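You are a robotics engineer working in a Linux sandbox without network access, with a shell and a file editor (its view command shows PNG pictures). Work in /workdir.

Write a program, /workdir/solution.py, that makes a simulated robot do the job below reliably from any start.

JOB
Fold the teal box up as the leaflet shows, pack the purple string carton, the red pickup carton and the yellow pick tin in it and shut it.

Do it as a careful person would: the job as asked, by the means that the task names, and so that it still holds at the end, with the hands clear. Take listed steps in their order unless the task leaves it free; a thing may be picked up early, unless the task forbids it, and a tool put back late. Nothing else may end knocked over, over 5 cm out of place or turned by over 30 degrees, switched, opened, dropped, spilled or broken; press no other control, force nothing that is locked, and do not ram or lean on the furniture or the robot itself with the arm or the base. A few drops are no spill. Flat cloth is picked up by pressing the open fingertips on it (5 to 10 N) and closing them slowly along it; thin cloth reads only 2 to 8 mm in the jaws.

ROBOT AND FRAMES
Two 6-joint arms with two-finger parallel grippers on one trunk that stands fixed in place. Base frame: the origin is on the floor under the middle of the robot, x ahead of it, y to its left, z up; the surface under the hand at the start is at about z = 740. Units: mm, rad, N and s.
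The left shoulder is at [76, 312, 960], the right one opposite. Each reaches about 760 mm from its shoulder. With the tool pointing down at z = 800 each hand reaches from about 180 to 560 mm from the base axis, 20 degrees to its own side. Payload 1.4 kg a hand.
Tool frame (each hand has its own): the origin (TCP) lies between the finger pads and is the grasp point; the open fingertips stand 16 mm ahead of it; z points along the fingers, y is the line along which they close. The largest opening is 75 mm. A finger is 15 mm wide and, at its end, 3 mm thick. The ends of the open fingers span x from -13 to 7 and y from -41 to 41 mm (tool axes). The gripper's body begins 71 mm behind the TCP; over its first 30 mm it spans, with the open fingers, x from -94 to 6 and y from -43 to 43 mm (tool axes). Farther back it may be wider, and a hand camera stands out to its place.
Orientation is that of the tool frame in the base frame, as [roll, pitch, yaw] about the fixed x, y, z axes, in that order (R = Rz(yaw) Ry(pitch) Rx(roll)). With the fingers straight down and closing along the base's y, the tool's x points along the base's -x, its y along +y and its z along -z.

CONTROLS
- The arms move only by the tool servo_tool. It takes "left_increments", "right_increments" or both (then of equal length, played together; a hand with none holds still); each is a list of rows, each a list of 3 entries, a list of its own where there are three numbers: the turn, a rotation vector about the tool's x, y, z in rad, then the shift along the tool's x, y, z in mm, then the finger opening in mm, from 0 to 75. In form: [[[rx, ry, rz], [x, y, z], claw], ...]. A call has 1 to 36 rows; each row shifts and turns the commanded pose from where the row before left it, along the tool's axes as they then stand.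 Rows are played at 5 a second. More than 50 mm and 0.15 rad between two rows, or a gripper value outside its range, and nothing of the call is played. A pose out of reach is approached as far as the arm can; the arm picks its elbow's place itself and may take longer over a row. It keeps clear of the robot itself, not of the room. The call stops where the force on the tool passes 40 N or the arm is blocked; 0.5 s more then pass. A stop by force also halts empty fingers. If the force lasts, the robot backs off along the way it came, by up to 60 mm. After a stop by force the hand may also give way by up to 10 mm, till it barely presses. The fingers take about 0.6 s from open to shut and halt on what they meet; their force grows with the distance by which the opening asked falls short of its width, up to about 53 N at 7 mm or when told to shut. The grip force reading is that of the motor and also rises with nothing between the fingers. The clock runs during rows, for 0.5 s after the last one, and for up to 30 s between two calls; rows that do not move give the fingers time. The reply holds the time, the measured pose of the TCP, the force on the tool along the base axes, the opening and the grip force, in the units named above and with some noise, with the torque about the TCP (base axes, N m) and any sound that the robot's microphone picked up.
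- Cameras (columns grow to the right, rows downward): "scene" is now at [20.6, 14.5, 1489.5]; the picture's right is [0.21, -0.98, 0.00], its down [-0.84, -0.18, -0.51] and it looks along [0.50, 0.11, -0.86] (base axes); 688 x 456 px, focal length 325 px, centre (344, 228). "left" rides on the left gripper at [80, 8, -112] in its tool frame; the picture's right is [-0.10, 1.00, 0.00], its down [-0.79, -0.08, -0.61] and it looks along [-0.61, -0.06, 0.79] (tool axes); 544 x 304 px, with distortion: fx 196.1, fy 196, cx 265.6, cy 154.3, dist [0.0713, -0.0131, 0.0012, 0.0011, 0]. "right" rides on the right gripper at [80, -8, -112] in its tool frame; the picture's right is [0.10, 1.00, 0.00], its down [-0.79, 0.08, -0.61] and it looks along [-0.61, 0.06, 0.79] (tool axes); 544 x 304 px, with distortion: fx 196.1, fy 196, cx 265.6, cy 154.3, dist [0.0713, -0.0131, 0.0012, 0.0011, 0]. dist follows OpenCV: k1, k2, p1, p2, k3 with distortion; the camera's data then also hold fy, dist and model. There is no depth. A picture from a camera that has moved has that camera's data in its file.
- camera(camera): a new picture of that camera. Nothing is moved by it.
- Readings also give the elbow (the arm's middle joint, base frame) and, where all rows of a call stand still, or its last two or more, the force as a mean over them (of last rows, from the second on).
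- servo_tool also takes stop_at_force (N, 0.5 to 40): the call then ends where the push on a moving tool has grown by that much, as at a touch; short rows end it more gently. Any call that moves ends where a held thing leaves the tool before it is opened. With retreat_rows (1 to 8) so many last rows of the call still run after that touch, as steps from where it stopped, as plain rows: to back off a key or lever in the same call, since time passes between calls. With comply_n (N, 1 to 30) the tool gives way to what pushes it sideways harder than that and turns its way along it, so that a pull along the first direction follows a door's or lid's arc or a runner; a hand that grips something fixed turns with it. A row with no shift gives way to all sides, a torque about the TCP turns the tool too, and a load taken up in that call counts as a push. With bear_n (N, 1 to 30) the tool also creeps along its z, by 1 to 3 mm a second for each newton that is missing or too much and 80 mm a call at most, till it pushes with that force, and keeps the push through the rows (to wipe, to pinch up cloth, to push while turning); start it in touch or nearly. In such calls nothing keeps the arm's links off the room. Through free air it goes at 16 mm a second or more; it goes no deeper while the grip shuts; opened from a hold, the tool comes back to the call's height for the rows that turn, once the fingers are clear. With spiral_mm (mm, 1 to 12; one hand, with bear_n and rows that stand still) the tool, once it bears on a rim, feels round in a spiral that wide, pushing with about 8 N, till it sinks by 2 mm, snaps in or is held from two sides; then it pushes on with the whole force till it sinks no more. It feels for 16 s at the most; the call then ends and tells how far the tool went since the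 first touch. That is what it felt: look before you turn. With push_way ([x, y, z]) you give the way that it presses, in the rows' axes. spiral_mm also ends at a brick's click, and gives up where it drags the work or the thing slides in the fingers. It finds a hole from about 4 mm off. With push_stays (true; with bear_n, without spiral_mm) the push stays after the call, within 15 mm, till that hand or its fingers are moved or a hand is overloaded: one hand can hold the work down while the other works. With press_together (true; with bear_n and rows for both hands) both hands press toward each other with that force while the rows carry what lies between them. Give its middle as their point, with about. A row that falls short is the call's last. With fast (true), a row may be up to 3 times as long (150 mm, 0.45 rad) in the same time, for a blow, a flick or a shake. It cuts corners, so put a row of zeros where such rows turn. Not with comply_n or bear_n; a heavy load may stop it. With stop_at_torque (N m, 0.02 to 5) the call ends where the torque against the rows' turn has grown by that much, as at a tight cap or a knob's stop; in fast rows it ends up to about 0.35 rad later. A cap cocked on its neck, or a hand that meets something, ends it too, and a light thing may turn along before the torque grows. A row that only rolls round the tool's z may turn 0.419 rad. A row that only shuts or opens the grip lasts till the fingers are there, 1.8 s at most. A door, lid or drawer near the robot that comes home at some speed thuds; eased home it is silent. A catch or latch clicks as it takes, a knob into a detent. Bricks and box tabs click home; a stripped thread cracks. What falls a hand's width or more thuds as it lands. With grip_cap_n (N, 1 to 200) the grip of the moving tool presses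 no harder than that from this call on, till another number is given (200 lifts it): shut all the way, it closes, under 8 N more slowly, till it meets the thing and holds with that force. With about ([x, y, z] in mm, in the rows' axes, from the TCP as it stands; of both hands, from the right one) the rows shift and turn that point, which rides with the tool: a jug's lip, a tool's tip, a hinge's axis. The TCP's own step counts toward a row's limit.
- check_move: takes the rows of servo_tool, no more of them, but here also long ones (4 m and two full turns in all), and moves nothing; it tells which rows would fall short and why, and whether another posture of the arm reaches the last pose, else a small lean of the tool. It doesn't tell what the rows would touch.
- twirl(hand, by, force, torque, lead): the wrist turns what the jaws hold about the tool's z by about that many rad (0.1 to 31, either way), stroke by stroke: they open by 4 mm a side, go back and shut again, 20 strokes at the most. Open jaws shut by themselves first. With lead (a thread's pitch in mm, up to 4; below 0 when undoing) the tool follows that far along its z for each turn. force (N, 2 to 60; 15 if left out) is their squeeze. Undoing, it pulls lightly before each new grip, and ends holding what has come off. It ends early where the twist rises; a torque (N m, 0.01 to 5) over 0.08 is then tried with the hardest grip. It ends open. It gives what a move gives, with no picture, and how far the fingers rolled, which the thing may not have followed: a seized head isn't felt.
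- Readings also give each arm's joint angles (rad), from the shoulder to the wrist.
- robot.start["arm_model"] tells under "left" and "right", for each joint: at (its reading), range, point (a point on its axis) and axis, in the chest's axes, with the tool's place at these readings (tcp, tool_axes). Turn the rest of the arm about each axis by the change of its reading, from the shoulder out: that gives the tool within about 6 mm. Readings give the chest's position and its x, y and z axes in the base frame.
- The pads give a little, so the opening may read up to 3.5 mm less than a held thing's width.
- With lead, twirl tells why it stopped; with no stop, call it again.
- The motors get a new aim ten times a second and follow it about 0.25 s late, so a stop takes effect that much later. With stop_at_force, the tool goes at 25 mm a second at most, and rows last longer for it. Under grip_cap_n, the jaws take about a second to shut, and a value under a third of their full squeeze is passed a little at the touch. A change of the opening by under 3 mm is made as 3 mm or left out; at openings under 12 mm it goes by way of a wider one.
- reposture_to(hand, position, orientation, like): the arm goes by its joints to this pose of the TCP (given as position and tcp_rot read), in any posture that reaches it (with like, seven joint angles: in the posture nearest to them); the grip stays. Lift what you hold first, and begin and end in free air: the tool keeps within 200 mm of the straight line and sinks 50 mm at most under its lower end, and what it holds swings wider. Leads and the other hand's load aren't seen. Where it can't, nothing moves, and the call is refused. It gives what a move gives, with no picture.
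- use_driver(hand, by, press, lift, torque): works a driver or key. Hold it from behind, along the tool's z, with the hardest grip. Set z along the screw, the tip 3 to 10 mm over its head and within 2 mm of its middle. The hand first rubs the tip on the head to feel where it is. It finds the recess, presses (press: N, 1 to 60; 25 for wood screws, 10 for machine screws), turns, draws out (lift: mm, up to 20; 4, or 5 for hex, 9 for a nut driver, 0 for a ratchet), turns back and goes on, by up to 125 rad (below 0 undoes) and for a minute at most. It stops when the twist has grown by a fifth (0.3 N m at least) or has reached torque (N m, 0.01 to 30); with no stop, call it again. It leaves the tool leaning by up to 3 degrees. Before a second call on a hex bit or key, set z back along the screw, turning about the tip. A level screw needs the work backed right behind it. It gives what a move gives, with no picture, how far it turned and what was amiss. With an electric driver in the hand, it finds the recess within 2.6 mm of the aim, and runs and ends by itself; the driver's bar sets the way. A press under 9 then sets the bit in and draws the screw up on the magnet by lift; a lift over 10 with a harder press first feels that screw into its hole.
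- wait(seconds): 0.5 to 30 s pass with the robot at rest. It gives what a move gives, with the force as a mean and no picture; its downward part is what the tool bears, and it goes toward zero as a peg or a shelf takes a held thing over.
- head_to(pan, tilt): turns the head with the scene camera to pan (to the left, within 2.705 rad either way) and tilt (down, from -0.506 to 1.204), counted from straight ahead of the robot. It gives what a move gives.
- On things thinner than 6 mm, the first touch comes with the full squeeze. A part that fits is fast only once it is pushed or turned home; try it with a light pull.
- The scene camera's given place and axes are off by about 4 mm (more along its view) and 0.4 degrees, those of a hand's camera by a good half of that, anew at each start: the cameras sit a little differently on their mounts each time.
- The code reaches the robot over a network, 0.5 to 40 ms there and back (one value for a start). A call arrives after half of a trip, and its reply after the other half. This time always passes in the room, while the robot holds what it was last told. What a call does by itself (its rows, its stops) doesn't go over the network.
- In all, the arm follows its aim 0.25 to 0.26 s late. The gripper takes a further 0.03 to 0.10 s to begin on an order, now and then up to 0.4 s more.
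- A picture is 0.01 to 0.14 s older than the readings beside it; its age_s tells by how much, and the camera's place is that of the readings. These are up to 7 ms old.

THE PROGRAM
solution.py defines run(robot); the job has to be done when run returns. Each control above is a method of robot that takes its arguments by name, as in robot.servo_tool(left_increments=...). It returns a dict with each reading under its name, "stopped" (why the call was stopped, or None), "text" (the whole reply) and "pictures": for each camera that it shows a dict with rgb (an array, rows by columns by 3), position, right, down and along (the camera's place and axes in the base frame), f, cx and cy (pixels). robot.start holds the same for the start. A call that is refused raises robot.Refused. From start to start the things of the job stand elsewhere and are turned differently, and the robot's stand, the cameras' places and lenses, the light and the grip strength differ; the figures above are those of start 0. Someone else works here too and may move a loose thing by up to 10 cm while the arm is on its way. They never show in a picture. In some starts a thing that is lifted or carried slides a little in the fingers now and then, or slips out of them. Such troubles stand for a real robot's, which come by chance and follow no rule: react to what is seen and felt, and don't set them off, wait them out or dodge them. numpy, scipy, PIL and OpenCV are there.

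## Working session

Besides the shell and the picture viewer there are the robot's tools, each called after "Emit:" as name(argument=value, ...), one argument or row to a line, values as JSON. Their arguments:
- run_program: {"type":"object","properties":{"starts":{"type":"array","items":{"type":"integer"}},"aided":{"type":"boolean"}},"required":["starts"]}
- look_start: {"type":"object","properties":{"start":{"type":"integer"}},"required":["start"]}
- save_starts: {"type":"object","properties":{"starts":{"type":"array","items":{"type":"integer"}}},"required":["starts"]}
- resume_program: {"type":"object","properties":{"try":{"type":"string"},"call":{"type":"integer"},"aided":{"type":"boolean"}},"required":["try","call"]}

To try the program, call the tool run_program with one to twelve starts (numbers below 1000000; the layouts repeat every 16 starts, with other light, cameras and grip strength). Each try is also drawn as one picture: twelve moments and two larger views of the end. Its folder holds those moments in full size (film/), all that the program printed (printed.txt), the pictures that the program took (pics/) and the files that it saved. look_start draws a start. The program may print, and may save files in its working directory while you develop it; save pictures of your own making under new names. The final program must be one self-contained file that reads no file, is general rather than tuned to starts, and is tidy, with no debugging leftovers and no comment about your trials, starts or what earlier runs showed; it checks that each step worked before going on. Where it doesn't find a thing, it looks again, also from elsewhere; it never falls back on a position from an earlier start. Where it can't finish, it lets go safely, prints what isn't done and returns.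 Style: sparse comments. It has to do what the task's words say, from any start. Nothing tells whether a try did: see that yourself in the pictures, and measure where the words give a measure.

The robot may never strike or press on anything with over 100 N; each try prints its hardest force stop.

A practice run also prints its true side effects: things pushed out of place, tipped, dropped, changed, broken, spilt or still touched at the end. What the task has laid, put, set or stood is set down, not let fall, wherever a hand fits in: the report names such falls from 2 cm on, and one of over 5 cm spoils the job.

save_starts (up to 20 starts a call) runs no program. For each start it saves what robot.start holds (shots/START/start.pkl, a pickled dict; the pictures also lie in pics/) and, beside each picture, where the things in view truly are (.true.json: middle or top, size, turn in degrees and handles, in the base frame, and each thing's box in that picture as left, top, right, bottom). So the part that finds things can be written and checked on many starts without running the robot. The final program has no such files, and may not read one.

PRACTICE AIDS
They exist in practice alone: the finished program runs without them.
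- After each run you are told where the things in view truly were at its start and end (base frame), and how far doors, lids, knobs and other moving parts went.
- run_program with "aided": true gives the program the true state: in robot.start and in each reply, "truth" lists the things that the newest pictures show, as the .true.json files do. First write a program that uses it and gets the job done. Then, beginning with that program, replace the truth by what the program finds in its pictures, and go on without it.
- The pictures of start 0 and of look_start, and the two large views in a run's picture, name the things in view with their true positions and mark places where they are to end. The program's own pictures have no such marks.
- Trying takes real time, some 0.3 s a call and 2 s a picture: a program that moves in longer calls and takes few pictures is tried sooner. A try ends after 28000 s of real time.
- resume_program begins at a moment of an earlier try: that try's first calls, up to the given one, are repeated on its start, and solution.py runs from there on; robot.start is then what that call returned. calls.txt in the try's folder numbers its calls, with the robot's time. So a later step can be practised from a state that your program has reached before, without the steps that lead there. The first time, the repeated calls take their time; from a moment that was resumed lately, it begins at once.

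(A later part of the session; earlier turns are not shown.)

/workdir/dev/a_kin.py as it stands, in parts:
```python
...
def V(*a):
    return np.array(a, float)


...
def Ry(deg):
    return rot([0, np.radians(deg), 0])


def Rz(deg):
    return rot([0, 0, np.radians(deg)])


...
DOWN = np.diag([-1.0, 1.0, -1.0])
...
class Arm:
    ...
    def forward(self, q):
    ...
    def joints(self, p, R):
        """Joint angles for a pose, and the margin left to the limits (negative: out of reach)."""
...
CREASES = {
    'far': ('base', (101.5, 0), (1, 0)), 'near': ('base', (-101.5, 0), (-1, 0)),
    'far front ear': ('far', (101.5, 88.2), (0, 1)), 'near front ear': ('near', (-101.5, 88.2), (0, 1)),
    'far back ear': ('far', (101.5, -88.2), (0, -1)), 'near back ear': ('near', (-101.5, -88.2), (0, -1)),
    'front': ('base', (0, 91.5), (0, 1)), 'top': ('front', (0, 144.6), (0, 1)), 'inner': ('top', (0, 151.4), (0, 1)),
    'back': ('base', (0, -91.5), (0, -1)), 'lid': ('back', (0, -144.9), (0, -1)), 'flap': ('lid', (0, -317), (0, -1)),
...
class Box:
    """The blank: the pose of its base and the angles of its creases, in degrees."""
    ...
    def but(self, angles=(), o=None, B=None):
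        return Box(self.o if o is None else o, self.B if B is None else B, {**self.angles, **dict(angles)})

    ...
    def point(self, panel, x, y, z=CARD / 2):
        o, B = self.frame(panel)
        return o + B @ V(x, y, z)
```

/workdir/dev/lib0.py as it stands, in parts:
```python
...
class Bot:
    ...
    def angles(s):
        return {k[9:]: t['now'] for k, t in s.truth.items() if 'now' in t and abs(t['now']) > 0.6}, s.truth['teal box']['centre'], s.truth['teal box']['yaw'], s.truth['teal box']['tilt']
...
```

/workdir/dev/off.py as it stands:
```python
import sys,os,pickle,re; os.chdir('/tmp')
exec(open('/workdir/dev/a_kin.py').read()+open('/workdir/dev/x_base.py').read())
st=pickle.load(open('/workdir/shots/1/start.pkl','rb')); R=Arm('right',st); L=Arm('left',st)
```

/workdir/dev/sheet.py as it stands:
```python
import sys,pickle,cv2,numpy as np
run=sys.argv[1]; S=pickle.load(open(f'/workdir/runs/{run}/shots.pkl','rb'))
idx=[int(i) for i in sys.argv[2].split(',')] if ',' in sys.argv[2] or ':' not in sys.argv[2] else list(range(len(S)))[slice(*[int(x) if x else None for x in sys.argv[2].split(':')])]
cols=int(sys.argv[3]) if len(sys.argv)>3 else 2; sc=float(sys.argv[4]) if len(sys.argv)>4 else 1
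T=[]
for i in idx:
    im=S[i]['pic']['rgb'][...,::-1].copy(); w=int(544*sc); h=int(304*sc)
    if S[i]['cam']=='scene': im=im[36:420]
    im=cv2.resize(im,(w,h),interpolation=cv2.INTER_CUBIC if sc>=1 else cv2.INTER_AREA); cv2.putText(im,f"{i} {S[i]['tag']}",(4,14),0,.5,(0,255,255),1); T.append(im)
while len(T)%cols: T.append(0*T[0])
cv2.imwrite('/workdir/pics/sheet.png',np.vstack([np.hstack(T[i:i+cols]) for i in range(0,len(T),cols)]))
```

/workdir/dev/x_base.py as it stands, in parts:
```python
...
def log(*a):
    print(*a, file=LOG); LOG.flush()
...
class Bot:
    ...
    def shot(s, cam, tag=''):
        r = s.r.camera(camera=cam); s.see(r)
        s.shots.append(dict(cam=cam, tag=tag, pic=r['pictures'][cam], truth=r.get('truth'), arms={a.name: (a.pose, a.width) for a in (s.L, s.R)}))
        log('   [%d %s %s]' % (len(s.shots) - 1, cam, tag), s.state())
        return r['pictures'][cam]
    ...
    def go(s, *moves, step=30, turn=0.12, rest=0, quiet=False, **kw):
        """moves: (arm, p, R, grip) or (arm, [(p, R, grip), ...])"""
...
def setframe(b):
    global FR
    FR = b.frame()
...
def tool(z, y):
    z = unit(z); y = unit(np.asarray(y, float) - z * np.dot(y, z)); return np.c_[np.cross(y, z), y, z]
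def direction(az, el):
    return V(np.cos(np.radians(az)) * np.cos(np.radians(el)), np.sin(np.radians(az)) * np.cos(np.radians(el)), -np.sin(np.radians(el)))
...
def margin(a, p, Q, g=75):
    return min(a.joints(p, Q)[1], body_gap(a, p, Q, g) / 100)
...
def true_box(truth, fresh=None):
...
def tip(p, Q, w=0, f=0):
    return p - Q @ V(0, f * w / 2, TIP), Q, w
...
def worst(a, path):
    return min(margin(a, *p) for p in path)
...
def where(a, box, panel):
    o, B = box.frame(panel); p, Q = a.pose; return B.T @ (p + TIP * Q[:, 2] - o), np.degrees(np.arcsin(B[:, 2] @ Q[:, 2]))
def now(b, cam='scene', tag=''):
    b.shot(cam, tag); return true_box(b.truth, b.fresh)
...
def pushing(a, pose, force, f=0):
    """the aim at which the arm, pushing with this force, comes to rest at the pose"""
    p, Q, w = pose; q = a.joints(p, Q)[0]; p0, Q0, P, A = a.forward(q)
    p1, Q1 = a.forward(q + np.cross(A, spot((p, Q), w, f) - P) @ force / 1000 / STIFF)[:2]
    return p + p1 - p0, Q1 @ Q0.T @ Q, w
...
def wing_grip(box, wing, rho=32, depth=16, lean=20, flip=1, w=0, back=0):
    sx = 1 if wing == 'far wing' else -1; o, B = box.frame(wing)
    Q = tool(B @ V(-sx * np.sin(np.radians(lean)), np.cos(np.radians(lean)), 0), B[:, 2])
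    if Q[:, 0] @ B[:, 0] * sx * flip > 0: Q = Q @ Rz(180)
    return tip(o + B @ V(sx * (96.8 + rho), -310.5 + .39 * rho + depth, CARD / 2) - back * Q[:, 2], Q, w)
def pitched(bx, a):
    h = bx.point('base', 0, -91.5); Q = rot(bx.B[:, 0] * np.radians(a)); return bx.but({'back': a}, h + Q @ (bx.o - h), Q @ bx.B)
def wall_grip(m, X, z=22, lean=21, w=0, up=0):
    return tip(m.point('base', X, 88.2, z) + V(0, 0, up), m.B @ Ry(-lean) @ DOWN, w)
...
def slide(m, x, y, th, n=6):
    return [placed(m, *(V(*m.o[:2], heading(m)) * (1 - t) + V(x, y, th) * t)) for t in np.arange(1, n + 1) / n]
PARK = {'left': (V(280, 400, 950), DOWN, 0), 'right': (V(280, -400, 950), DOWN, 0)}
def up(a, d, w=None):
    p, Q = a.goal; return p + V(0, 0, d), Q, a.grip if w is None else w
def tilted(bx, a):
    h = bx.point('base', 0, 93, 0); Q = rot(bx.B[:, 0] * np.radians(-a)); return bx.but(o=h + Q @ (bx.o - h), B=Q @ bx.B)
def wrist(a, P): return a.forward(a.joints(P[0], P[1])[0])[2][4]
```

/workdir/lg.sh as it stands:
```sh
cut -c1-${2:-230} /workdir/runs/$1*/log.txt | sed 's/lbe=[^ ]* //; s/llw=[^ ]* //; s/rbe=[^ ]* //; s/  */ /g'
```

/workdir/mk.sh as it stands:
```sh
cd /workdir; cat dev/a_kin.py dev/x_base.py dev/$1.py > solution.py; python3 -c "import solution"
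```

```bash
cd /workdir; cat >> dev/x_base.py <<'EOF'
def raise_path(bx, az=65, els=(15, 35), X=-30, cam=-1):
    def pose(p, t):
        Q = tool(bx.B @ direction(az, els[0] + (els[1] - els[0]) * t), V(0, 0, 1))
        if Q[:, 0] @ bx.B[:, 0] * cam < 0: Q = Q @ Rz(180)
        return tip(p, Q)
    start = [pose(bx.point('base', X - 25, -385, 62), 0), pose(bx.point('base', X, -315, 55), 0)]
    arc = [pose(bx.but({'back': a, 'lid': l}).point('lid', X, -r, -3), np.clip((a + l - 40) / 80, 0, 1)) for a, l, r in ((15, 0, 315), (25, 4, 305), (40, 6, 295), (55, 8, 290), (70, 9, 285), (85, 10, 280), (90, 22, 280), (90, 40, 280))]
    return start, arc
EOF
cat > /tmp/t1.py <<'EOF'
exec(open('/workdir/dev/off.py').read())
base = dict.fromkeys(CREASES, 0.)
for xc,yc,th in ((420,-180,0),(420,-150,-15),(420,-180,-15),(440,-160,-25)):
  bx=Box(V(xc,yc,740),Rz(th),base); PL=wall_grip(bx,-25)
  for az in (45,60,75):
     for els in ((15,35),(25,45)):
      for cam in (-1,):
        s,a=raise_path(bx,az,els,cam=cam)
        print(xc,yc,th,az,els,cam,' '.join('%5.2f'%margin(R,*x) for x in s+a),'%d'%np.linalg.norm(wrist(R,a[-1])-wrist(L,PL)))
EOF
python3 /tmp/t1.py
```

```text
420 -180 0 45 (15, 35) -1 -0.39  0.24  0.28  0.26  0.26  0.33  0.43  0.57  0.59  0.52 246
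420 -180 0 45 (25, 45) -1  0.03  0.43  0.43  0.42  0.43  0.51  0.61  0.74  0.73  0.67 237
420 -180 0 60 (15, 35) -1 -0.74 -0.46 -0.38 -0.24 -0.04  0.27  0.40  0.48  0.59  0.68 255
420 -180 0 60 (25, 45) -1 -0.54 -0.05 -0.01  0.06  0.20  0.40  0.57  0.66  0.77  0.85 244
420 -180 0 75 (15, 35) -1 -0.84 -0.76 -0.76 -0.81 -0.47 -0.20  0.08  0.41  0.54  0.59 259
420 -180 0 75 (25, 45) -1 -0.67 -0.58 -0.58 -0.40 -0.21 -0.00  0.22  0.45  0.65  0.77 248
420 -150 -15 45 (15, 35) -1  0.29 -0.23 -0.29 -0.23  0.19  0.35  0.29  0.29  0.33  0.35 246
420 -150 -15 45 (25, 45) -1  0.35 -0.26 -0.24 -0.06  0.41  0.46  0.43  0.45  0.50  0.52 237
420 -150 -15 60 (15, 35) -1 -0.07  0.16  0.10 -0.14  0.20  0.33  0.46  0.49  0.49  0.49 255
420 -150 -15 60 (25, 45) -1  0.19  0.11  0.05 -0.04  0.42  0.51  0.63  0.62  0.65  0.65 244
420 -150 -15 75 (15, 35) -1 -0.33 -0.06 -0.03  0.00  0.13  0.37  0.40  0.50  0.64  0.70 259
420 -150 -15 75 (25, 45) -1 -0.08  0.21  0.24  0.24  0.35  0.52  0.57  0.68  0.81  0.83 248
420 -180 -15 45 (15, 35) -1  0.16  0.07  0.01 -0.23  0.19  0.37  0.38  0.34  0.35  0.34 246
420 -180 -15 45 (25, 45) -1  0.45  0.04 -0.02 -0.06  0.41  0.55  0.51  0.49  0.52  0.52 237
420 -180 -15 60 (15, 35) -1 -0.21  0.15  0.18  0.15  0.20  0.33  0.42  0.56  0.54  0.51 255
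420 -180 -15 60 (25, 45) -1  0.06  0.41  0.35  0.15  0.42  0.50  0.60  0.69  0.68  0.66 244
420 -180 -15 75 (15, 35) -1 -0.51 -0.20 -0.17 -0.13 -0.01  0.24  0.40  0.48  0.60  0.69 259
420 -180 -15 75 (25, 45) -1 -0.23  0.07  0.10  0.12  0.21  0.39  0.57  0.66  0.78  0.85 248
440 -160 -25 45 (15, 35) -1 -0.09 -0.58 -0.55 -0.30  0.16  0.13  0.15  0.21  0.31  0.36 246
440 -160 -25 45 (25, 45) -1 -0.12 -0.51 -0.49 -0.08  0.30  0.27  0.31  0.39  0.49  0.54 237
440 -160 -25 60 (15, 35) -1  0.14 -0.24 -0.29 -0.30  0.16  0.37  0.35  0.37  0.43  0.46 255
440 -160 -25 60 (25, 45) -1  0.26 -0.27 -0.33 -0.08  0.38  0.48  0.49  0.52  0.59  0.63 244
440 -160 -25 75 (15, 35) -1 -0.09  0.15  0.09 -0.15  0.17  0.33  0.43  0.59  0.62  0.63 259
440 -160 -25 75 (25, 45) -1  0.14  0.10  0.04 -0.07  0.38  0.50  0.61  0.72  0.76  0.78 248
```

```bash
cd /workdir; python3 - <<'EOF'
s=open('/workdir/dev/x_base.py').read()
s=s.replace("start = [pose(bx.point('base', X - 25, -385, 62), 0), pose(bx.point('base', X, -315, 55), 0)]","p, Q, w = pose(bx.point('base', X, -312, 52), 0); start = [(p - 100 * Q[:, 2], Q, w), (p, Q, w)]")
open('/workdir/dev/x_base.py','w').write(s)
EOF
cat > dev/e23.py <<'EOF'
RESUME = '058_start1'
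def main(b, robot):
    setframe(b); L, R = b.L, b.R
    p, Q = L.pose
    b.go((L, [(p + V(0, 0, 2), Q, 34), (p + V(0, 0, 70), Q, 34)]), (R, [(*R.pose, 0), (R.pose[0] + V(0, 0, 100), R.pose[1], 0)]), rest=1, quiet=True)
    b.go((R, [PARK['right']]), quiet=True)
    box = now(b); setframe(b)
    for X in (-45, 10):
        P = wall_grip(box, X, z=57, w=0); P = tip(box.point('base', X, 86.5, 57), P[1], 0)
        b.go((L, [(P[0] + V(0, 0, 14), P[1], 0)]), rest=2); b.go((L, [(P[0] + V(0, 0, -3), P[1], 0)]), rest=1)
        for F in (10, 18):
            b.go((L, [pushing(L, P, V(0, 0, -F))]), rest=3, step=10); b.shot('left', 'press%d' % F)
        b.go((L, [(P[0] + V(0, 0, 14), P[1], 0)]), rest=2); b.shot('left', 'off')
    box = now(b); setframe(b)
    b.go((L, [wall_grip(box, -25, w=45, up=50), wall_grip(box, -25, z=18, w=45), wall_grip(box, -25, z=17)]), rest=4); b.shot('left')
    path = slide(box, 420, -175, -5); m = path[-1]
    s, arc = raise_path(m, 48, (25, 45))
    b.go((L, [wall_grip(x, -25, z=17) for x in path] + [wall_grip(tilted(m, a), -25, z=17) for a in (7, 14, 20)]), rest=1); b.shot('scene', 'tilted')
    b.go((R, [(s[0][0] + V(0, -20, 80), s[0][1], 0)] + s), rest=1); b.shot('scene', 'under')
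    b.go((R, arc[:2]), (L, [wall_grip(tilted(m, 8), -25, z=17), wall_grip(m, -25, z=17, up=-8)]), rest=1); b.shot('scene', 'lifted')
    b.go((R, arc[2:6]), rest=1); b.shot('scene', 'up')
    b.go((R, arc[6:]), rest=1); b.shot('scene', 'over'); robot.wait(seconds=6)
    p, Q, w = arc[3]
    b.go((R, arc[6:2:-1] + [(p - 70 * Q[:, 2], Q, 0), (V(300, -520, 980), Q, 0)]), rest=1); b.shot('scene', 'rest')
    path = slide(m, 430, -135, -55); m = path[-1]
    b.go((L, [wall_grip(x, -25, z=17, up=0) for x in path] + [wall_grip(m, -25, z=17, up=-8)]), rest=2); b.shot('scene', 'turned')
EOF
sh mk.sh e23
```

```text
(no output)
```

Emit:
resume_program(
  try="058_start1",
  call=265,
  aided=true,
)

```text
start 1: the program ran to its end; ended at 515 s after 24 calls; force stops 0; side effects: order box front is still touched; order box inner is still touched; picture: runs/061_start1/film.png
truly, at the start (base frame, mm): teal box middle [424.0, -125.0, 741.0], turned -177.0 degrees; purple string carton middle [483.0, 184.0, 750.0], turned -95.0 degrees; teal box inside top [424.0, -127.0, 743.0], turned -177.0 degrees; red pickup carton middle [396.0, 186.0, 753.0], turned -102.0 degrees; yellow pick tin middle [656.0, 148.0, 749.0], turned -2.0 degrees; teal box right side middle [296.0, -132.0, 741.0], turned to -0.0 degrees (shut 90.0, open 0.0); teal box right front ear middle [290.0, -14.0, 741.0], turned to -0.0 degrees (shut 90.0, open 0.0); teal box right back ear middle [302.0, -249.0, 741.0], turned to 0.0 degrees (shut 90.0, open 0.0); teal box front wall middle [418.0, -7.0, 741.0], turned to -0.0 degrees (shut 90.0, open 0.0); teal box wall top middle [416.0, 23.0, 741.0], turned to -0.0 degrees (shut 90.0, open 0.0); teal box inner wall middle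 [415.0, 52.0, 741.0], turned to -0.0 degrees (shut 90.0, open 0.0); teal box back wall middle [430.0, -243.0, 741.0], turned to -0.0 degrees (shut 90.0, open 0.0); caddy middle [500.0, 440.0, 756.0], turned -90.0 degrees; teal box right lid wing middle [318.0, -366.0, 741.0], turned to 0.0 degrees (shut 90.0, open 0.0); teal box left side middle [552.0, -118.0, 741.0], turned to 0.0 degrees (shut 90.0, open 0.0); teal box left front ear middle [546.0, -1.0, 741.0], turned to -0.0 degrees (shut 90.0, open 0.0)
truly, at the end (base frame, mm): teal box middle [416.0, -176.0, 773.0], turned 175.0 degrees; purple string carton middle [483.0, 184.0, 750.0], turned -95.0 degrees; teal box inside top [416.0, -177.0, 775.0], turned 175.0 degrees; red pickup carton middle [396.0, 186.0, 753.0], turned -102.0 degrees; yellow pick tin middle [656.0, 148.0, 749.0], turned -2.0 degrees; teal box inner wall middle [424.0, -87.0, 769.0], turned to 94.0 degrees (shut 90.0, open 0.0); teal box front wall middle [424.0, -81.0, 766.0], turned to 89.5 degrees (shut 90.0, open 0.0); teal box wall top middle [425.0, -75.0, 792.0], turned to 86.5 degrees (shut 90.0, open 0.0); teal box right front ear middle [352.0, -78.0, 768.0], turned to 89.6 degrees (shut 90.0, open 0.0); teal box right lid wing middle [280.0, -387.0, 849.0], turned to 0.1 degrees (shut 90.0, open 0.0); teal box right side middle [315.0, -158.0, 798.0], turned to 89.0 degrees (shut 90.0, open 0.0); teal box lid middle [397.0, -394.0, 848.0], turned to -1.1 degrees (shut 90.0, open 0.0); teal box left side middle [518.0, -175.0, 798.0], turned to 89.0 degrees (shut 90.0, open 0.0); teal box lid flap middle [388.0, -497.0, 880.0], turned to -0.0 degrees (shut 90.0, open 0.0); teal box right back ear middle [337.0, -246.0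, 831.0], turned to 82.6 degrees (shut 90.0, open 0.0); teal box left back ear middle [482.0, -260.0, 831.0], turned to 80.4 degrees (shut 90.0, open 0.0)
truly, parts that move: teal box right side turns from 90 (shut) to 0 (open) degrees: -0 at the start, -0 to 89 on the way, 89 at the end; teal box right front ear turns from 90 (shut) to 0 (open) degrees: -0 at the start, -0 to 89.7 on the way, 89.6 at the end; teal box right back ear turns from 90 (shut) to 0 (open) degrees: 0 at the start, 0 to 82.7 on the way, 82.6 at the end; teal box front wall turns from 90 (shut) to 0 (open) degrees: -0 at the start, -0 to 89.7 on the way, 89.5 at the end; teal box wall top turns from 90 (shut) to 0 (open) degrees: -0 at the start, -0 to 86.5 on the way, 86.5 at the end; teal box inner wall turns from 90 (shut) to 0 (open) degrees: -0 at the start, -0 to 102.9 on the way, 94 at the end; teal box back wall turns from 90 (shut) to 0 (open) degrees: -0 at the start, -0 to 0.1 on the way, -0 at the end; teal box right lid wing turns from 90 (shut) to 0 (open) degrees: 0 at the start, 0 to 0.1 on the way, 0.1 at the end
```

```bash
cd /workdir; sh lg.sh 061; python3 dev/sheet.py 061_start1 7:16 3 0.7
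```

```text
 [0 scene ] fw=89.6 iw=102.7 lfe=89.6 ls=88.6 rfe=89.6 rs=88.7 wt=76.3 box [384.0, -219.0, 741.0] -179.0 tilt 0
494 left tip [-45.6 87.5 68.2] err [-0.6 0.9 -2.9] rot [ 0.2 0.3 -0.2] F [ 2.2 -4.3 0.4] w 0.0 
495 left tip [-45.1 86.7 61.6] err [-0. 0.4 7.6] rot [-0.3 0.1 -0.1] F [ 5.3 -9.7 3.9] w 0.0 
497 left tip [-47.2 86.5 58.5] err [ 12.3 -18.6 41.7] rot [-5. -3.4 -0. ] F [-0. -0.9 11.6] w 0.0 ['heard: click, click']
 [1 left press10] fw=89.6 iw=98.7 lfe=89.6 ls=88.7 rfe=89.6 rs=88.7 wt=80.5 box [384.0, -219.0, 741.0] -179.0 tilt 0
499 left tip [-48.6 86.5 56.5] err [ 23.6 -35.6 69.7] rot [-9. -6.2 0.1] F [-0.1 -0.6 17.4] w 0.0 
 [2 left press18] fw=89.7 iw=95.4 lfe=89.7 ls=88.9 rfe=89.7 rs=88.9 wt=83.8 box [384.0, -219.0, 741.0] -179.0 tilt 0
501 left tip [-43.9 84.3 73.9] err [ 1.1 -2. 3. ] rot [-0.5 -0.1 0. ] F [-1.8 3.3 0.2] w 0.0 
 [3 left off] fw=89.5 iw=95.2 lfe=89.6 ls=88.9 rfe=89.6 rs=88.9 wt=84.0 box [384.0, -219.0, 741.0] -179.0 tilt 0
502 left tip [11.4 84.5 74.2] err [ 1.3 -1.8 3.4] rot [-0.7 -0.5 -0.1] F [-4.1 4.7 -0.4] w 0.0 
503 left tip [11.2 83.8 61. ] err [ 1.1 -2.5 7.2] rot [-0.6 -0.4 -0.1] F [ 1.3 -3.1 2.2] w 0.0 
505 left tip [ 8.8 83.5 56.4] err [ 14.7 -20.3 44.3] rot [-5.6 -4.5 0.1] F [ 1. -2.2 11.7] w 0.0 
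 [4 left press10] fw=89.5 iw=95.0 lfe=89.6 ls=88.9 rfe=89.6? rs=88.9 wt=84.2 box [384.0, -219.0, 741.0] -179.0 tilt 0
507 left tip [ 8. 83.5 54.2] err [ 28.3 -36.7 75.6] rot [-9.2 -7.6 0.1] F [ 0.8 -0.5 17.7] w 0.0 
 [5 left press18] fw=89.6 iw=93.1 lfe=89.6 ls=89.0 rfe=89.6? rs=89.0 wt=86.1 box [384.0, -219.0, 741.0] -179.0 tilt 0
509 left tip [ 8.2 87.9 66. ] err [-1.8 1.2 -5. ] rot [0.3 0.2 0. ] F [ 1.9 -3.8 -0.5] w 0.0 
 [6 left off] fw=89.5 iw=93.0 lfe=89.6 ls=89.0 rfe=89.6? rs=89.0 wt=86.3 box [383.0, -215.0, 741.0] -179.0 tilt 0
 [7 scene ] fw=89.5 iw=93.0 lfe=89.6 ls=89.0 rfe=89.6? rs=89.0 wt=86.3 box [383.0, -215.0, 741.0] -179.0 tilt 0
512 left tip [-23.8 86.8 21.3] err [ 1.3 -1.2 4.3] rot [-0.4 -0.1 -0. ] F [-2.9 4.3 0.3] w 8.7 
 [8 left ] fw=89.6 iw=94.0 lfe=89.6 ls=89.0 rfe=89.6 rs=89.0 wt=86.5 box [383.0, -216.0, 742.0] -178.0 tilt 0
515 left tip [ 24.3 130.8 20.1] err [-0.9 -5.3 2.6] rot [-0.8 0.1 -0.2] F [ 1.4 -2.4 1.5] w 8.7 
 [9 scene tilted] fw=89.5 iw=94.0 lfe=89.6 ls=89.0 l=-1.1 rfe=89.6 rs=89.0 wt=86.5 box [416.0, -176.0, 773.0] 175.0 tilt 21
!! unreachable right [ 276.1 -547.6 922.3] -0.03129609280096046 [-1.2 0.7 1.3 1.6 0.8 -0.7]
UNFINISHED 
```

View /workdir/pics/sheet.png

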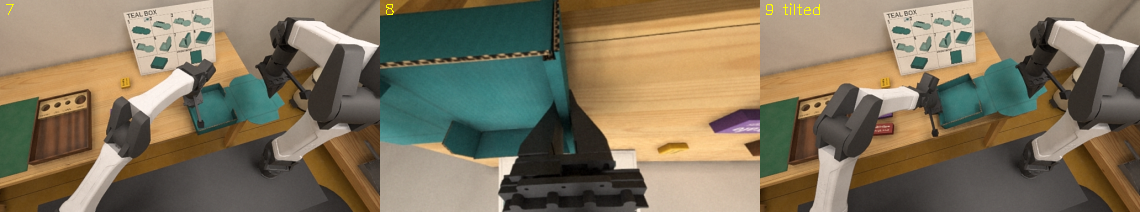

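```bash
cd /workdir; tail -3 runs/061_start1/calls.txt
cat >> dev/x_base.py <<'EOF'
def swing(a, *poses):
    out = []; P0 = (*a.goal, a.grip)
    for P1 in poses:
        q0, q1 = a.joints(*P0[:2])[0], a.joints(*P1[:2])[0]; n = int(np.ceil(max(abs(q1 - q0).max() / .1, .01)))
        out += [(*a.forward(q0 + (q1 - q0) * t)[:2], P0[2] + (P1[2] - P0[2]) * t) for t in np.arange(1, n + 1) / n]; P0 = P1
    return out
EOF
python3 - <<'EOF'
s=open('/workdir/dev/e23.py').read()
a=s.index("    p, Q = L.pose"); c=s.index("    b.go((R, [(s[0][0]")
s=s[:a]+"    m = true_box(b.truth).but(o=V(420, -175, 740), B=Rz(-5)); s, arc = raise_path(m, 48, (25, 45))\n"+s[c:]
s=s.replace("058_start1","061_start1").replace("[(s[0][0] + V(0, -20, 80), s[0][1], 0)] + s","swing(R, (V(230, -620, 960), Ry(-20) @ Rz(-50) @ DOWN, 0), s[0]) + s[1:]").replace(", (V(300, -520, 980), Q, 0)]","]")
s=s.replace("    path = slide(m, 430","    b.go((R, swing(R, (V(250, -600, 1000), Ry(-30) @ Rz(-50) @ DOWN, 0))), quiet=True)\n    path = slide(m, 430")
open('/workdir/dev/e24.py','w').write(s)
EOF
cat > /tmp/t1.py <<'EOF'
exec(open('/workdir/dev/off.py').read())
base = dict.fromkeys(CREASES, 0.)
bx=Box(V(420,-175,740),Rz(-5),base); s,a=raise_path(bx,48,(25,45)); print([round(margin(R,*x),2) for x in s+a])
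R.aim=PARK['right'][:2]
for P in swing(R,(V(230, -620, 960), Ry(-20) @ Rz(-50) @ DOWN, 0),s[0]): print(P[0],P[1][:,2]*10,round(margin(R,*P),2))
print(margin(R,V(250, -600, 1000), Ry(-30) @ Rz(-50) @ DOWN, 0))
EOF
python3 /tmp/t1.py; sh mk.sh e24
```

```text
287 511.8 s camera
288 514.8 s servo_tool
289 514.8 s camera
[np.float64(0.05), np.float64(0.43), np.float64(0.43), np.float64(0.42), np.float64(0.43), np.float64(0.51), np.float64(0.62), np.float64(0.71), np.float64(0.68), np.float64(0.64)]
[ 286.  -420.9  954.8] [  0.5   0.2 -10. ] 0.34
[ 288.6 -442.9  955.9] [  0.8   0.4 -10. ] 0.35
[ 288.9 -466.4  956.9] [ 1.1  0.6 -9.9] 0.35
[ 286.6 -491.   957.7] [ 1.5  0.6 -9.9] 0.35
[ 281.5 -516.5  958.4] [ 1.9  0.6 -9.8] 0.35
[ 273.4 -542.5  959. ] [ 2.3  0.6 -9.7] 0.35
[ 262.2 -568.7  959.4] [ 2.7  0.5 -9.6] 0.36
[ 247.7 -594.7  959.8] [ 3.1  0.3 -9.5] 0.36
[ 230. -620.  960.] [ 3.4 -0.  -9.4] 0.36
[ 238.8 -610.3  937.9] [ 3.8  1.4 -9.1] 0.32
[ 247.2 -600.   917.9] [ 4.3  2.6 -8.7] 0.27
[ 255.3 -589.7  899.8] [ 4.7  3.7 -8. ] 0.23
[ 263.2 -579.6  883.4] [ 5.2  4.7 -7.2] 0.18
[ 271.  -570.3  868.4] [ 5.6  5.4 -6.3] 0.14
[ 278.6 -562.   854.4] [ 6.1  5.9 -5.3] 0.1
[ 286.  -554.9  841. ] [ 6.6  6.2 -4.2] 0.05
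0.34845912413755586
```

Emit:
resume_program(
  try="061_start1",
  call=288,
  aided=true,
)

```text
start 1: the program ran to its end; ended at 542 s after 14 calls; force stops 0; side effects: order box front is still touched; order box inner is still touched; picture: runs/062_start1/film.png
truly, at the start (base frame, mm): teal box middle [424.0, -125.0, 741.0], turned -177.0 degrees; purple string carton middle [483.0, 184.0, 750.0], turned -95.0 degrees; teal box inside top [424.0, -127.0, 743.0], turned -177.0 degrees; red pickup carton middle [396.0, 186.0, 753.0], turned -102.0 degrees; yellow pick tin middle [656.0, 148.0, 749.0], turned -2.0 degrees; teal box right side middle [296.0, -132.0, 741.0], turned to -0.0 degrees (shut 90.0, open 0.0); teal box right front ear middle [290.0, -14.0, 741.0], turned to -0.0 degrees (shut 90.0, open 0.0); teal box right back ear middle [302.0, -249.0, 741.0], turned to 0.0 degrees (shut 90.0, open 0.0); teal box front wall middle [418.0, -7.0, 741.0], turned to -0.0 degrees (shut 90.0, open 0.0); teal box wall top middle [416.0, 23.0, 741.0], turned to -0.0 degrees (shut 90.0, open 0.0); teal box inner wall middle [415.0, 52.0, 741.0], turned to -0.0 degrees (shut 90.0, open 0.0); teal box back wall middle [430.0, -243.0, 741.0], turned to -0.0 degrees (shut 90.0, open 0.0); caddy middle [500.0, 440.0, 756.0], turned -90.0 degrees; teal box right lid wing middle [318.0, -366.0, 741.0], turned to 0.0 degrees (shut 90.0, open 0.0); teal box left side middle [552.0, -118.0, 741.0], turned to 0.0 degrees (shut 90.0, open 0.0); teal box left front ear middle [546.0, -1.0, 741.0], turned to -0.0 degrees (shut 90.0, open 0.0)
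truly, at the end (base frame, mm): teal box middle [426.0, -138.0, 743.0], turned 126.0 degrees; purple string carton middle [483.0, 184.0, 750.0], turned -95.0 degrees; teal box inside top [425.0, -139.0, 744.0], turned 126.0 degrees; red pickup carton middle [396.0, 186.0, 753.0], turned -102.0 degrees; yellow pick tin middle [656.0, 148.0, 749.0], turned -2.0 degrees; teal box inner wall middle [495.0, -89.0, 770.0], turned to 93.7 degrees (shut 90.0, open 0.0); teal box front wall middle [500.0, -85.0, 769.0], turned to 89.6 degrees (shut 90.0, open 0.0); teal box wall top middle [498.0, -87.0, 796.0], turned to 86.9 degrees (shut 90.0, open 0.0); teal box right front ear middle [455.0, -28.0, 769.0], turned to 89.6 degrees (shut 90.0, open 0.0); teal box right side middle [366.0, -55.0, 768.0], turned to 89.1 degrees (shut 90.0, open 0.0); teal box left side middle [485.0, -221.0, 770.0], turned to 89.1 degrees (shut 90.0, open 0.0); teal box right back ear middle [309.0, -133.0, 769.0], turned to 82.6 degrees (shut 90.0, open 0.0); teal box left back ear middle [393.0, -252.0, 770.0], turned to 80.7 degrees (shut 90.0, open 0.0); teal box back wall middle [330.0, -207.0, 745.0], turned to 5.3 degrees (shut 90.0, open 0.0); teal box lid middle [281.0, -241.0, 827.0], turned to 62.0 degrees (shut 90.0, open 0.0); teal box right lid wing middle [211.0, -146.0, 829.0], turned to 0.1 degrees (shut 90.0, open 0.0)
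truly, parts that move: teal box right side turns from 90 (shut) to 0 (open) degrees: -0 at the start, -0 to 89.1 on the way, 89.1 at the end; teal box right front ear turns from 90 (shut) to 0 (open) degrees: -0 at the start, -0 to 89.9 on the way, 89.6 at the end; teal box right back ear turns from 90 (shut) to 0 (open) degrees: 0 at the start, 0 to 82.7 on the way, 82.6 at the end; teal box front wall turns from 90 (shut) to 0 (open) degrees: -0 at the start, -0 to 90.4 on the way, 89.6 at the end; teal box wall top turns from 90 (shut) to 0 (open) degrees: -0 at the start, -0 to 87 on the way, 86.9 at the end; teal box inner wall turns from 90 (shut) to 0 (open) degrees: -0 at the start, -0 to 102.9 on the way, 93.7 at the end; teal box back wall turns from 90 (shut) to 0 (open) degrees: -0 at the start, -2.3 to 5.7 on the way, 5.3 at the end; teal box right lid wing turns from 90 (shut) to 0 (open) degrees: 0 at the start, 0 to 0.1 on the way, 0.1 at the end
```

```bash
cd /workdir; sh lg.sh 062; python3 dev/sheet.py 062_start1 0:6 3 0.7
```

```text
521 right tip [ -28. -265.1 47.3] err [ 1.4 1.1 -4.7] rot [ 0. -0.1 0.4] F [-0.3 -2.3 -1.7] w 0.0 
 [0 scene under] fw=89.5 iw=94.0 lfe=89.6 ls=89.0 l=-1.1 rfe=89.6 rs=89.0 wt=86.5 box [416.0, -176.0, 773.0] 175.0 tilt 21
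522 right tip [ -24.6 -282.7 90.3] err [ 1.5 -2. -7.3] rot [-0.6 -0.2 0.4] F [ 0.3 -3.1 -1.5] w 0.0 
522 left tip [-18.5 86.6 20.7] err [ 2.7 -2.3 11.8] rot [-1.3 0. -0.2] F [-3.3 5.1 3.3] w 8.7 
 [1 scene lifted] fw=90.4 iw=93.6 lfe=89.9 ls=89.1 l=13.5 lf=2.8 rfe=89.9 rs=89.1 wt=86.9 box [422.0, -177.0, 745.0] 175.0 tilt 2
525 right tip [-31.1 -90.7 186.1] err [ 0.9 -3.6 -3.7] rot [-0.5 -0.5 -0.2] F [ 0.7 -1.4 -1.1] w 0.0 
 [2 scene up] fw=90.3 iw=93.6 lfe=89.8 ls=89.0 l=86.8 rfe=89.8 rs=89.1 wt=87.0 box [422.0, -177.0, 745.0] 176.0 tilt 2
526 right tip [-29.9 -9.2 160.8] err [ 2.2 -3.4 -0.7] rot [-0.3 -1.1 0. ] F [ 1.7 -1.2 1.4] w 0.0 
 [3 scene over] fw=90.0 iw=93.6 lfe=89.6 ls=89.1 l=116.0 rfe=89.6 rs=89.1 wt=87.0 box [422.0, -177.0, 744.0] 176.0 tilt 2
536 right tip [ -77.4 -232. 204.1] err [-0.9 1.6 -4.3] rot [-0.2 -0.2 0.3] F [-0.6 3.3 -0.7] w 0.0 
 [4 scene rest] fw=89.5 iw=93.6 lfe=89.6 ls=89.1 l=62.9 rfe=89.6 rs=89.1 wt=86.9 box [422.0, -177.0, 743.0] 176.0 tilt 1
542 left tip [ 55.9 113.3 20.9] err [-2.1 -3.9 11.9] rot [-0.7 -0.2 0.4] F [-4. 2. 3.8] w 8.7 
 [5 scene turned] bw=5.3 fw=89.6 iw=93.7 lfe=89.6 ls=89.1 l=62.0 rfe=89.6 rs=89.1 wt=86.9 box [426.0, -138.0, 743.0] 126.0 tilt 1
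```

View /workdir/pics/sheet.png

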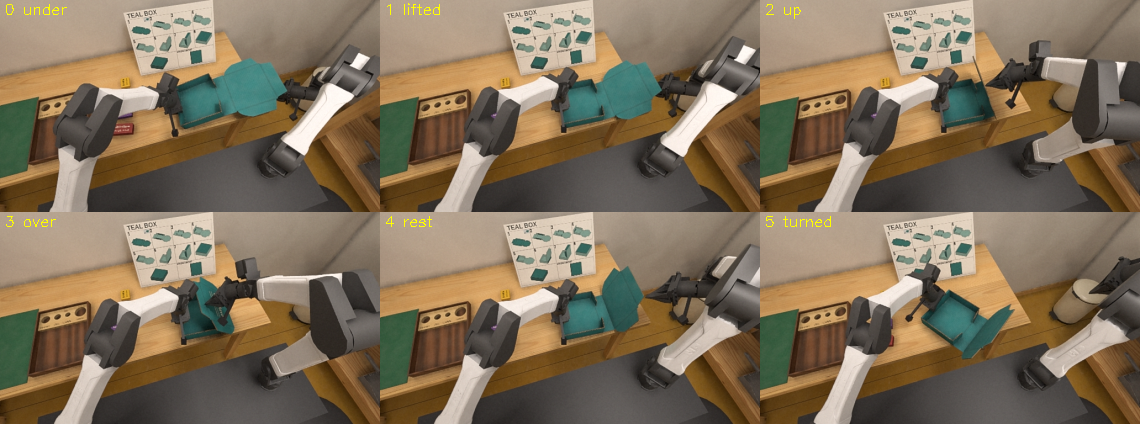

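```bash
cd /workdir; cat > /tmp/t1.py <<'EOF'
exec(open('/workdir/dev/off.py').read())
base = dict.fromkeys(CREASES, 0.)
for xc,yc in ((400,-175),(400,-130),(440,-130)):
 for th in (-15,-30,-45):
  bx=Box(V(xc,yc,740),Rz(th),base)
  for lean in (21,35,50):
        print(xc,yc,th,lean,' '.join('%5.2f'%margin(L,*wall_grip(pitched(bx,a),-25,z=17,lean=lean,up=-8,w=8)) for a in (0,15,30,45,60,70,80,90)))
EOF
python3 /tmp/t1.py
```

```text
400 -175 -15 21  0.65  0.11 -0.54 -1.26 -1.98 -2.43 -2.82 -3.15
400 -175 -15 35  0.75  0.62 -0.04 -0.78 -1.56 -2.05 -2.48 -2.83
400 -175 -15 50  0.64  0.60  0.53 -0.13 -0.92 -1.48 -2.02 -2.42
400 -175 -30 21  0.53  0.20 -0.25 -0.81 -1.44 -1.88 -2.28 -2.59
400 -175 -30 35  1.12  0.80  0.37 -0.17 -0.82 -1.31 -1.83 -2.22
400 -175 -30 50  1.05  0.97  0.78  0.54  0.09 -0.26 -0.68 -1.76
400 -175 -45 21  0.34  0.23  0.02 -0.30 -0.74 -1.13 -1.58 -1.94
400 -175 -45 35  0.95  0.86  0.68  0.41  0.06 -0.21 -0.58 -1.52
400 -175 -45 50  1.15  1.26  1.01  0.75  0.51  0.36  0.09 -0.24
400 -130 -15 21  0.92  0.48 -0.15 -0.85 -1.56 -2.00 -2.39 -2.72
400 -130 -15 35  0.75  0.68  0.38 -0.35 -1.11 -1.61 -2.04 -2.40
400 -130 -15 50  0.64  0.60  0.53  0.33 -0.45 -1.01 -1.57 -1.98
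400 -130 -30 21  0.86  0.57  0.15 -0.38 -1.01 -1.44 -1.84 -2.15
400 -130 -30 35  1.14  1.01  0.78  0.26 -0.36 -0.85 -1.37 -1.77
400 -130 -30 50  0.98  0.97  0.81  0.56  0.34  0.21 -0.15 -1.32
400 -130 -45 21  0.65  0.58  0.41  0.13 -0.29 -0.66 -1.13 -1.50
400 -130 -45 35  1.25  1.22  0.99  0.70  0.43  0.27 -0.07 -1.29
400 -130 -45 50  1.06  1.07  1.05  0.78  0.53  0.38  0.25  0.07
440 -130 -15 21  0.71  0.25 -0.33 -1.00 -1.69 -2.13 -2.52 -2.85
440 -130 -15 35  1.15  0.81  0.23 -0.45 -1.20 -1.70 -2.15 -2.51
440 -130 -15 50  1.04  0.88  0.66  0.26 -0.44 -0.98 -1.60 -2.08
440 -130 -30 21  0.56  0.32 -0.04 -0.52 -1.10 -1.53 -1.94 -2.25
440 -130 -30 35  1.17  0.94  0.60  0.16 -0.39 -0.84 -1.40 -1.86
440 -130 -30 50  1.10  1.11  0.86  0.61  0.38  0.24  0.07  0.01
440 -130 -45 21  0.34  0.33  0.21 -0.00 -0.34 -0.66 -1.13 -1.57
440 -130 -45 35  0.96  0.96  0.87  0.70  0.47  0.29  0.13 -0.01
440 -130 -45 50  1.15  1.21  1.11  0.84  0.60  0.45  0.33  0.09
```

```bash
cd /workdir; tail -9 runs/061_start1/calls.txt; python3 - <<'EOF'
s=open('/workdir/dev/x_base.py').read()
a=s.index("def raise_path"); c=s.index("def swing")
s=s[:a]+'''def pusher(bx, p, az, el):
    Q = tool(bx.B @ direction(az, el), V(0, 0, 1))
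    if Q[:, 0] @ bx.B[:, 0] > 0: Q = Q @ Rz(180)
    return tip(p, Q)
def raise_path(bx, az=48, X=-30):
    p, Q, w = pusher(bx, bx.point('base', X, -215, 35), az, 25); start = [(p - 150 * Q[:, 2], Q, w), (p, Q, w)]
    arc = [pusher(bx, bx.but({'back': a, 'lid': l}).point('lid', X, -r, -3), az, el) for a, l, r, el in ((30, 0, 225, 25), (45, 0, 220, 25), (60, 0, 210, 25), (75, 0, 205, 25), (90, 2, 205, 25), (90, 8, 240, 30), (90, 20, 270, 35), (90, 37, 280, 45))]
    return start, arc
'''+s[c:]
open('/workdir/dev/x_base.py','w').write(s)
EOF
cat > /tmp/t1.py <<'EOF'
exec(open('/workdir/dev/off.py').read())
base = dict.fromkeys(CREASES, 0.)
for c in ((420,-175,-5),(440,-175,0),(440,-160,-15)):
  for az in (48,60,70):
    bx=Box(V(*c[:2],740),Rz(c[2]),base); s,a=raise_path(bx,az); print(c,az,V(*[margin(R,*x) for x in s+a])*10, margin(L,*wall_grip(bx,-25)))
EOF
python3 /tmp/t1.py
```

```text
281 507.0 s servo_tool
282 507.0 s camera
283 508.7 s servo_tool
284 508.7 s camera
285 508.7 s camera
286 511.8 s servo_tool
287 511.8 s camera
288 514.8 s servo_tool
289 514.8 s camera
(420, -175, -5) 48 [2.7 3.8 3.8 4.1 4.3 4.7 4.4 5.  5.6 6.5] 0.5363794311439869
(420, -175, -5) 60 [-0.2  4.3  4.3  4.1  4.   4.1  4.3  5.3  6.6  8. ] 0.5363794311439869
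(420, -175, -5) 70 [-2.8  4.5  4.2  4.6  4.3  4.1  4.   4.9  6.   8.2] 0.5363794311439869
(440, -175, 0) 48 [2.  4.  4.  4.1 4.2 4.5 5.  6.  7.2 7.9] 0.41447780764239495
(440, -175, 0) 60 [-1.8  4.3  4.3  4.1  4.   4.   4.1  5.1  6.3  8.5] 0.41447780764239495
(440, -175, 0) 70 [-6.7  2.6  2.4  3.1  4.4  4.2  4.   4.9  5.8  7.9] 0.41447780764239495
(440, -160, -15) 48 [-0.8  2.   2.1  2.8  3.3  2.7  2.4  3.3  4.4  6.2] 0.48591523595005015
(440, -160, -15) 60 [2.4 2.2 2.4 3.1 4.2 4.9 4.3 5.  5.9 7.3] 0.48591523595005015
(440, -160, -15) 70 [0.8 2.9 3.1 3.8 4.  4.2 4.6 5.6 7.  8.5] 0.48591523595005015
```

```bash
cd /workdir; cat >> dev/x_base.py <<'EOF'
def wing_turn(box, wing, lean, more, top=156, rho=33, depth=16):
    a0, l0 = box.angles['back'], box.angles['lid']; e0 = max(box.angles[wing], 8)
    def pose(e, t, w=0, back=0): return wing_grip(box.but({wing: e, 'lid': l0 + more * t * .5, 'back': a0 + more * t * .5}), wing, rho, depth, lean, w=w, back=back)
    return [pose(e0, 0, 60, 55), pose(e0, 0, 60), pose(e0, 0)], [pose(e, min(1, (e - e0) / 50)) for e in np.linspace(e0, top, 14)[1:]], [pose(top - 25, 1), pose(top - 50, .6), pose(90, 0), pose(90, 0, 40), pose(90, 0, 40, 45)]
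RSIDE = (V(250, -600, 1000), Ry(-30) @ Rz(-50) @ DOWN, 0)
def do_wing(b, robot, wing, **kw):
    R = b.R; box = now(b)
    opts = [(worst(R, sum(wing_turn(box, wing, lean, more, **kw), [])) + lean * .005 - more * .002, lean, more) for lean in (15, 8, 0) for more in (0, 10, 20, 30)]
    m, lean, more = max(opts); log(wing, max(opts)); A, T, Z = wing_turn(box, wing, lean, more, **kw)
    p, Q, w = A[0]
    b.go((R, swing(R, (p - 35 * Q[:, 2], Q, w)) + A[:2]), rest=1); b.shot('right', 'at')
    b.go((R, A[2:]), rest=3); log(where(R, true_box(b.truth), wing))
    b.go((R, T), rest=2); b.shot('right', 'top'); b.shot('scene', 'top'); robot.wait(seconds=8)
    b.go((R, Z), rest=1); b.shot('right', 'rest')
EOF
cat > dev/e25.py <<'EOF'
RESUME = '061_start1'
def main(b, robot):
    setframe(b); L, R = b.L, b.R
    b.go((L, [up(L, 50)] + [PARK['left']]), quiet=True)
    box = now(b); setframe(b)
    b.go((R, swing(R, wall_grip(box, 10, w=45, up=130)) + [wall_grip(box, 10, w=45), wall_grip(box, 10, z=21)]), rest=4)
    path = slide(box, 440, -160, -15); m = path[-1]
    P = [wall_grip(pitched(m, a), 10, up=-8) for a in (10, 20, 35, 50, 65, 76, 84)]
    b.go((R, [wall_grip(x, 10, up=-1) for x in path] + P), rest=2); robot.wait(seconds=2)
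    b.go((R, P[::-1][1:] + [wall_grip(m, 10, up=0)]), rest=1)
    b.go((R, [wall_grip(m, 10, w=40), wall_grip(m, 10, w=40, up=130)]), rest=0, quiet=True)
    b.go((R, swing(R, RSIDE)), quiet=True)
    box = now(b, tag='pitched'); setframe(b)
    b.go((L, swing(L, wall_grip(box, -25, w=45, up=100)) + [wall_grip(box, -25, z=18, w=45), wall_grip(box, -25, z=17)]), rest=4)
    s, arc = raise_path(box, 60)
    b.go((L, [wall_grip(box, -25, z=17, up=-6)]), quiet=True)
    b.go((R, swing(R, s[0]) + s[1:]), rest=1); b.shot('scene', 'under')
    b.go((R, arc[:5]), rest=1); b.shot('right', 'up'); robot.wait(seconds=2)
    b.go((R, arc[5:]), rest=1); b.shot('right', 'over'); robot.wait(seconds=6)
    p, Q, w = arc[1]
    b.go((R, arc[6:0:-1] + [(p - 110 * Q[:, 2], Q, 0)]), rest=1); b.shot('scene', 'rest')
    b.go((R, swing(R, RSIDE)), quiet=True)
    path = slide(box, 430, -135, -55); m = path[-1]
    b.go((L, [wall_grip(x, -25, z=17, up=0) for x in path] + [wall_grip(m, -25, z=17, up=-6)]), rest=2); b.shot('scene', 'turned'); setframe(b)
    b.shot('left')
    do_wing(b, robot, 'far wing')
    do_wing(b, robot, 'near wing')
EOF
sh mk.sh e25
```

```text
(no output)
```

Emit:
resume_program(
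  try="061_start1",
  call=283,
  aided=true,
)

```text
start 1: the program ran to its end; ended at 509 s after 0 calls; force stops 0; side effects: none; picture: runs/063_start1/film.png
truly, at the start (base frame, mm): teal box middle [424.0, -125.0, 741.0], turned -177.0 degrees; purple string carton middle [483.0, 184.0, 750.0], turned -95.0 degrees; teal box inside top [424.0, -127.0, 743.0], turned -177.0 degrees; red pickup carton middle [396.0, 186.0, 753.0], turned -102.0 degrees; yellow pick tin middle [656.0, 148.0, 749.0], turned -2.0 degrees; teal box right side middle [296.0, -132.0, 741.0], turned to -0.0 degrees (shut 90.0, open 0.0); teal box right front ear middle [290.0, -14.0, 741.0], turned to -0.0 degrees (shut 90.0, open 0.0); teal box right back ear middle [302.0, -249.0, 741.0], turned to 0.0 degrees (shut 90.0, open 0.0); teal box front wall middle [418.0, -7.0, 741.0], turned to -0.0 degrees (shut 90.0, open 0.0); teal box wall top middle [416.0, 23.0, 741.0], turned to -0.0 degrees (shut 90.0, open 0.0); teal box inner wall middle [415.0, 52.0, 741.0], turned to -0.0 degrees (shut 90.0, open 0.0); teal box back wall middle [430.0, -243.0, 741.0], turned to -0.0 degrees (shut 90.0, open 0.0); caddy middle [500.0, 440.0, 756.0], turned -90.0 degrees; teal box right lid wing middle [318.0, -366.0, 741.0], turned to 0.0 degrees (shut 90.0, open 0.0); teal box left side middle [552.0, -118.0, 741.0], turned to 0.0 degrees (shut 90.0, open 0.0); teal box left front ear middle [546.0, -1.0, 741.0], turned to -0.0 degrees (shut 90.0, open 0.0)
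truly, at the end (base frame, mm): teal box middle [383.0, -215.0, 741.0], turned -179.0 degrees; purple string carton middle [483.0, 184.0, 750.0], turned -95.0 degrees; teal box inside top [383.0, -216.0, 743.0], turned -179.0 degrees; red pickup carton middle [396.0, 186.0, 753.0], turned -102.0 degrees; yellow pick tin middle [656.0, 148.0, 749.0], turned -2.0 degrees; teal box wall top middle [381.0, -126.0, 795.0], turned to 86.3 degrees (shut 90.0, open 0.0); teal box inner wall middle [381.0, -130.0, 769.0], turned to 93.0 degrees (shut 90.0, open 0.0); teal box front wall middle [381.0, -123.0, 768.0], turned to 89.5 degrees (shut 90.0, open 0.0); teal box right front ear middle [308.0, -128.0, 769.0], turned to 89.6 degrees (shut 90.0, open 0.0); teal box left side middle [485.0, -212.0, 768.0], turned to 89.0 degrees (shut 90.0, open 0.0); teal box right side middle [281.0, -217.0, 768.0], turned to 89.0 degrees (shut 90.0, open 0.0); teal box left back ear middle [459.0, -306.0, 769.0], turned to 80.5 degrees (shut 90.0, open 0.0); teal box right back ear middle [313.0, -309.0, 769.0], turned to 82.7 degrees (shut 90.0, open 0.0); teal box right lid wing middle [272.0, -452.0, 742.0], turned to 0.1 degrees (shut 90.0, open 0.0); teal box back wall middle [386.0, -333.0, 742.0], turned to 0.0 degrees (shut 90.0, open 0.0); teal box lid middle [389.0, -446.0, 742.0], turned to -0.0 degrees (shut 90.0, open 0.0)
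truly, parts that move: teal box right side turns from 90 (shut) to 0 (open) degrees: -0 at the start, -0 to 89 on the way, 89 at the end; teal box right front ear turns from 90 (shut) to 0 (open) degrees: -0 at the start, -0 to 89.7 on the way, 89.6 at the end; teal box right back ear turns from 90 (shut) to 0 (open) degrees: 0 at the start, 0 to 82.7 on the way, 82.7 at the end; teal box front wall turns from 90 (shut) to 0 (open) degrees: -0 at the start, -0 to 89.7 on the way, 89.5 at the end; teal box wall top turns from 90 (shut) to 0 (open) degrees: -0 at the start, -0 to 86.3 on the way, 86.3 at the end; teal box inner wall turns from 90 (shut) to 0 (open) degrees: -0 at the start, -0 to 102.9 on the way, 93 at the end; teal box back wall turns from 90 (shut) to 0 (open) degrees: -0 at the start, -0 to 0.1 on the way, 0 at the end; teal box right lid wing turns from 90 (shut) to 0 (open) degrees: 0 at the start, 0 to 0.1 on the way, 0.1 at the end
```

```bash
cd /workdir; sh lg.sh 063; python3 dev/sheet.py 063_start1 1:19 4 0.55
```

```text
!! unreachable left [ 382.8 -146.5 884.9] -0.012184044957896276 [1. 1.2 0.2 1.4 1.9 1. ]
UNFINISHED Traceback (most recent call last):
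  File "/workdir/dev/sheet.py", line 11, in <module>
    cv2.imwrite('/workdir/pics/sheet.png',np.vstack([np.hstack(T[i:i+cols]) for i in range(0,len(T),cols)]))
                                          ~~~~~~~~~^^^^^^^^^^^^^^^^^^^^^^^^^^^^^^^^^^^^^^^^^^^^^^^^^^^^^^^^
    return _nx.concatenate(arrs, 0, dtype=dtype, casting=casting)
           ~~~~~~~~~~~~~~~^^^^^^^^^^^^^^^^^^^^^^^^^^^^^^^^^^^^^^^
ValueError: need at least one array to concatenate
```

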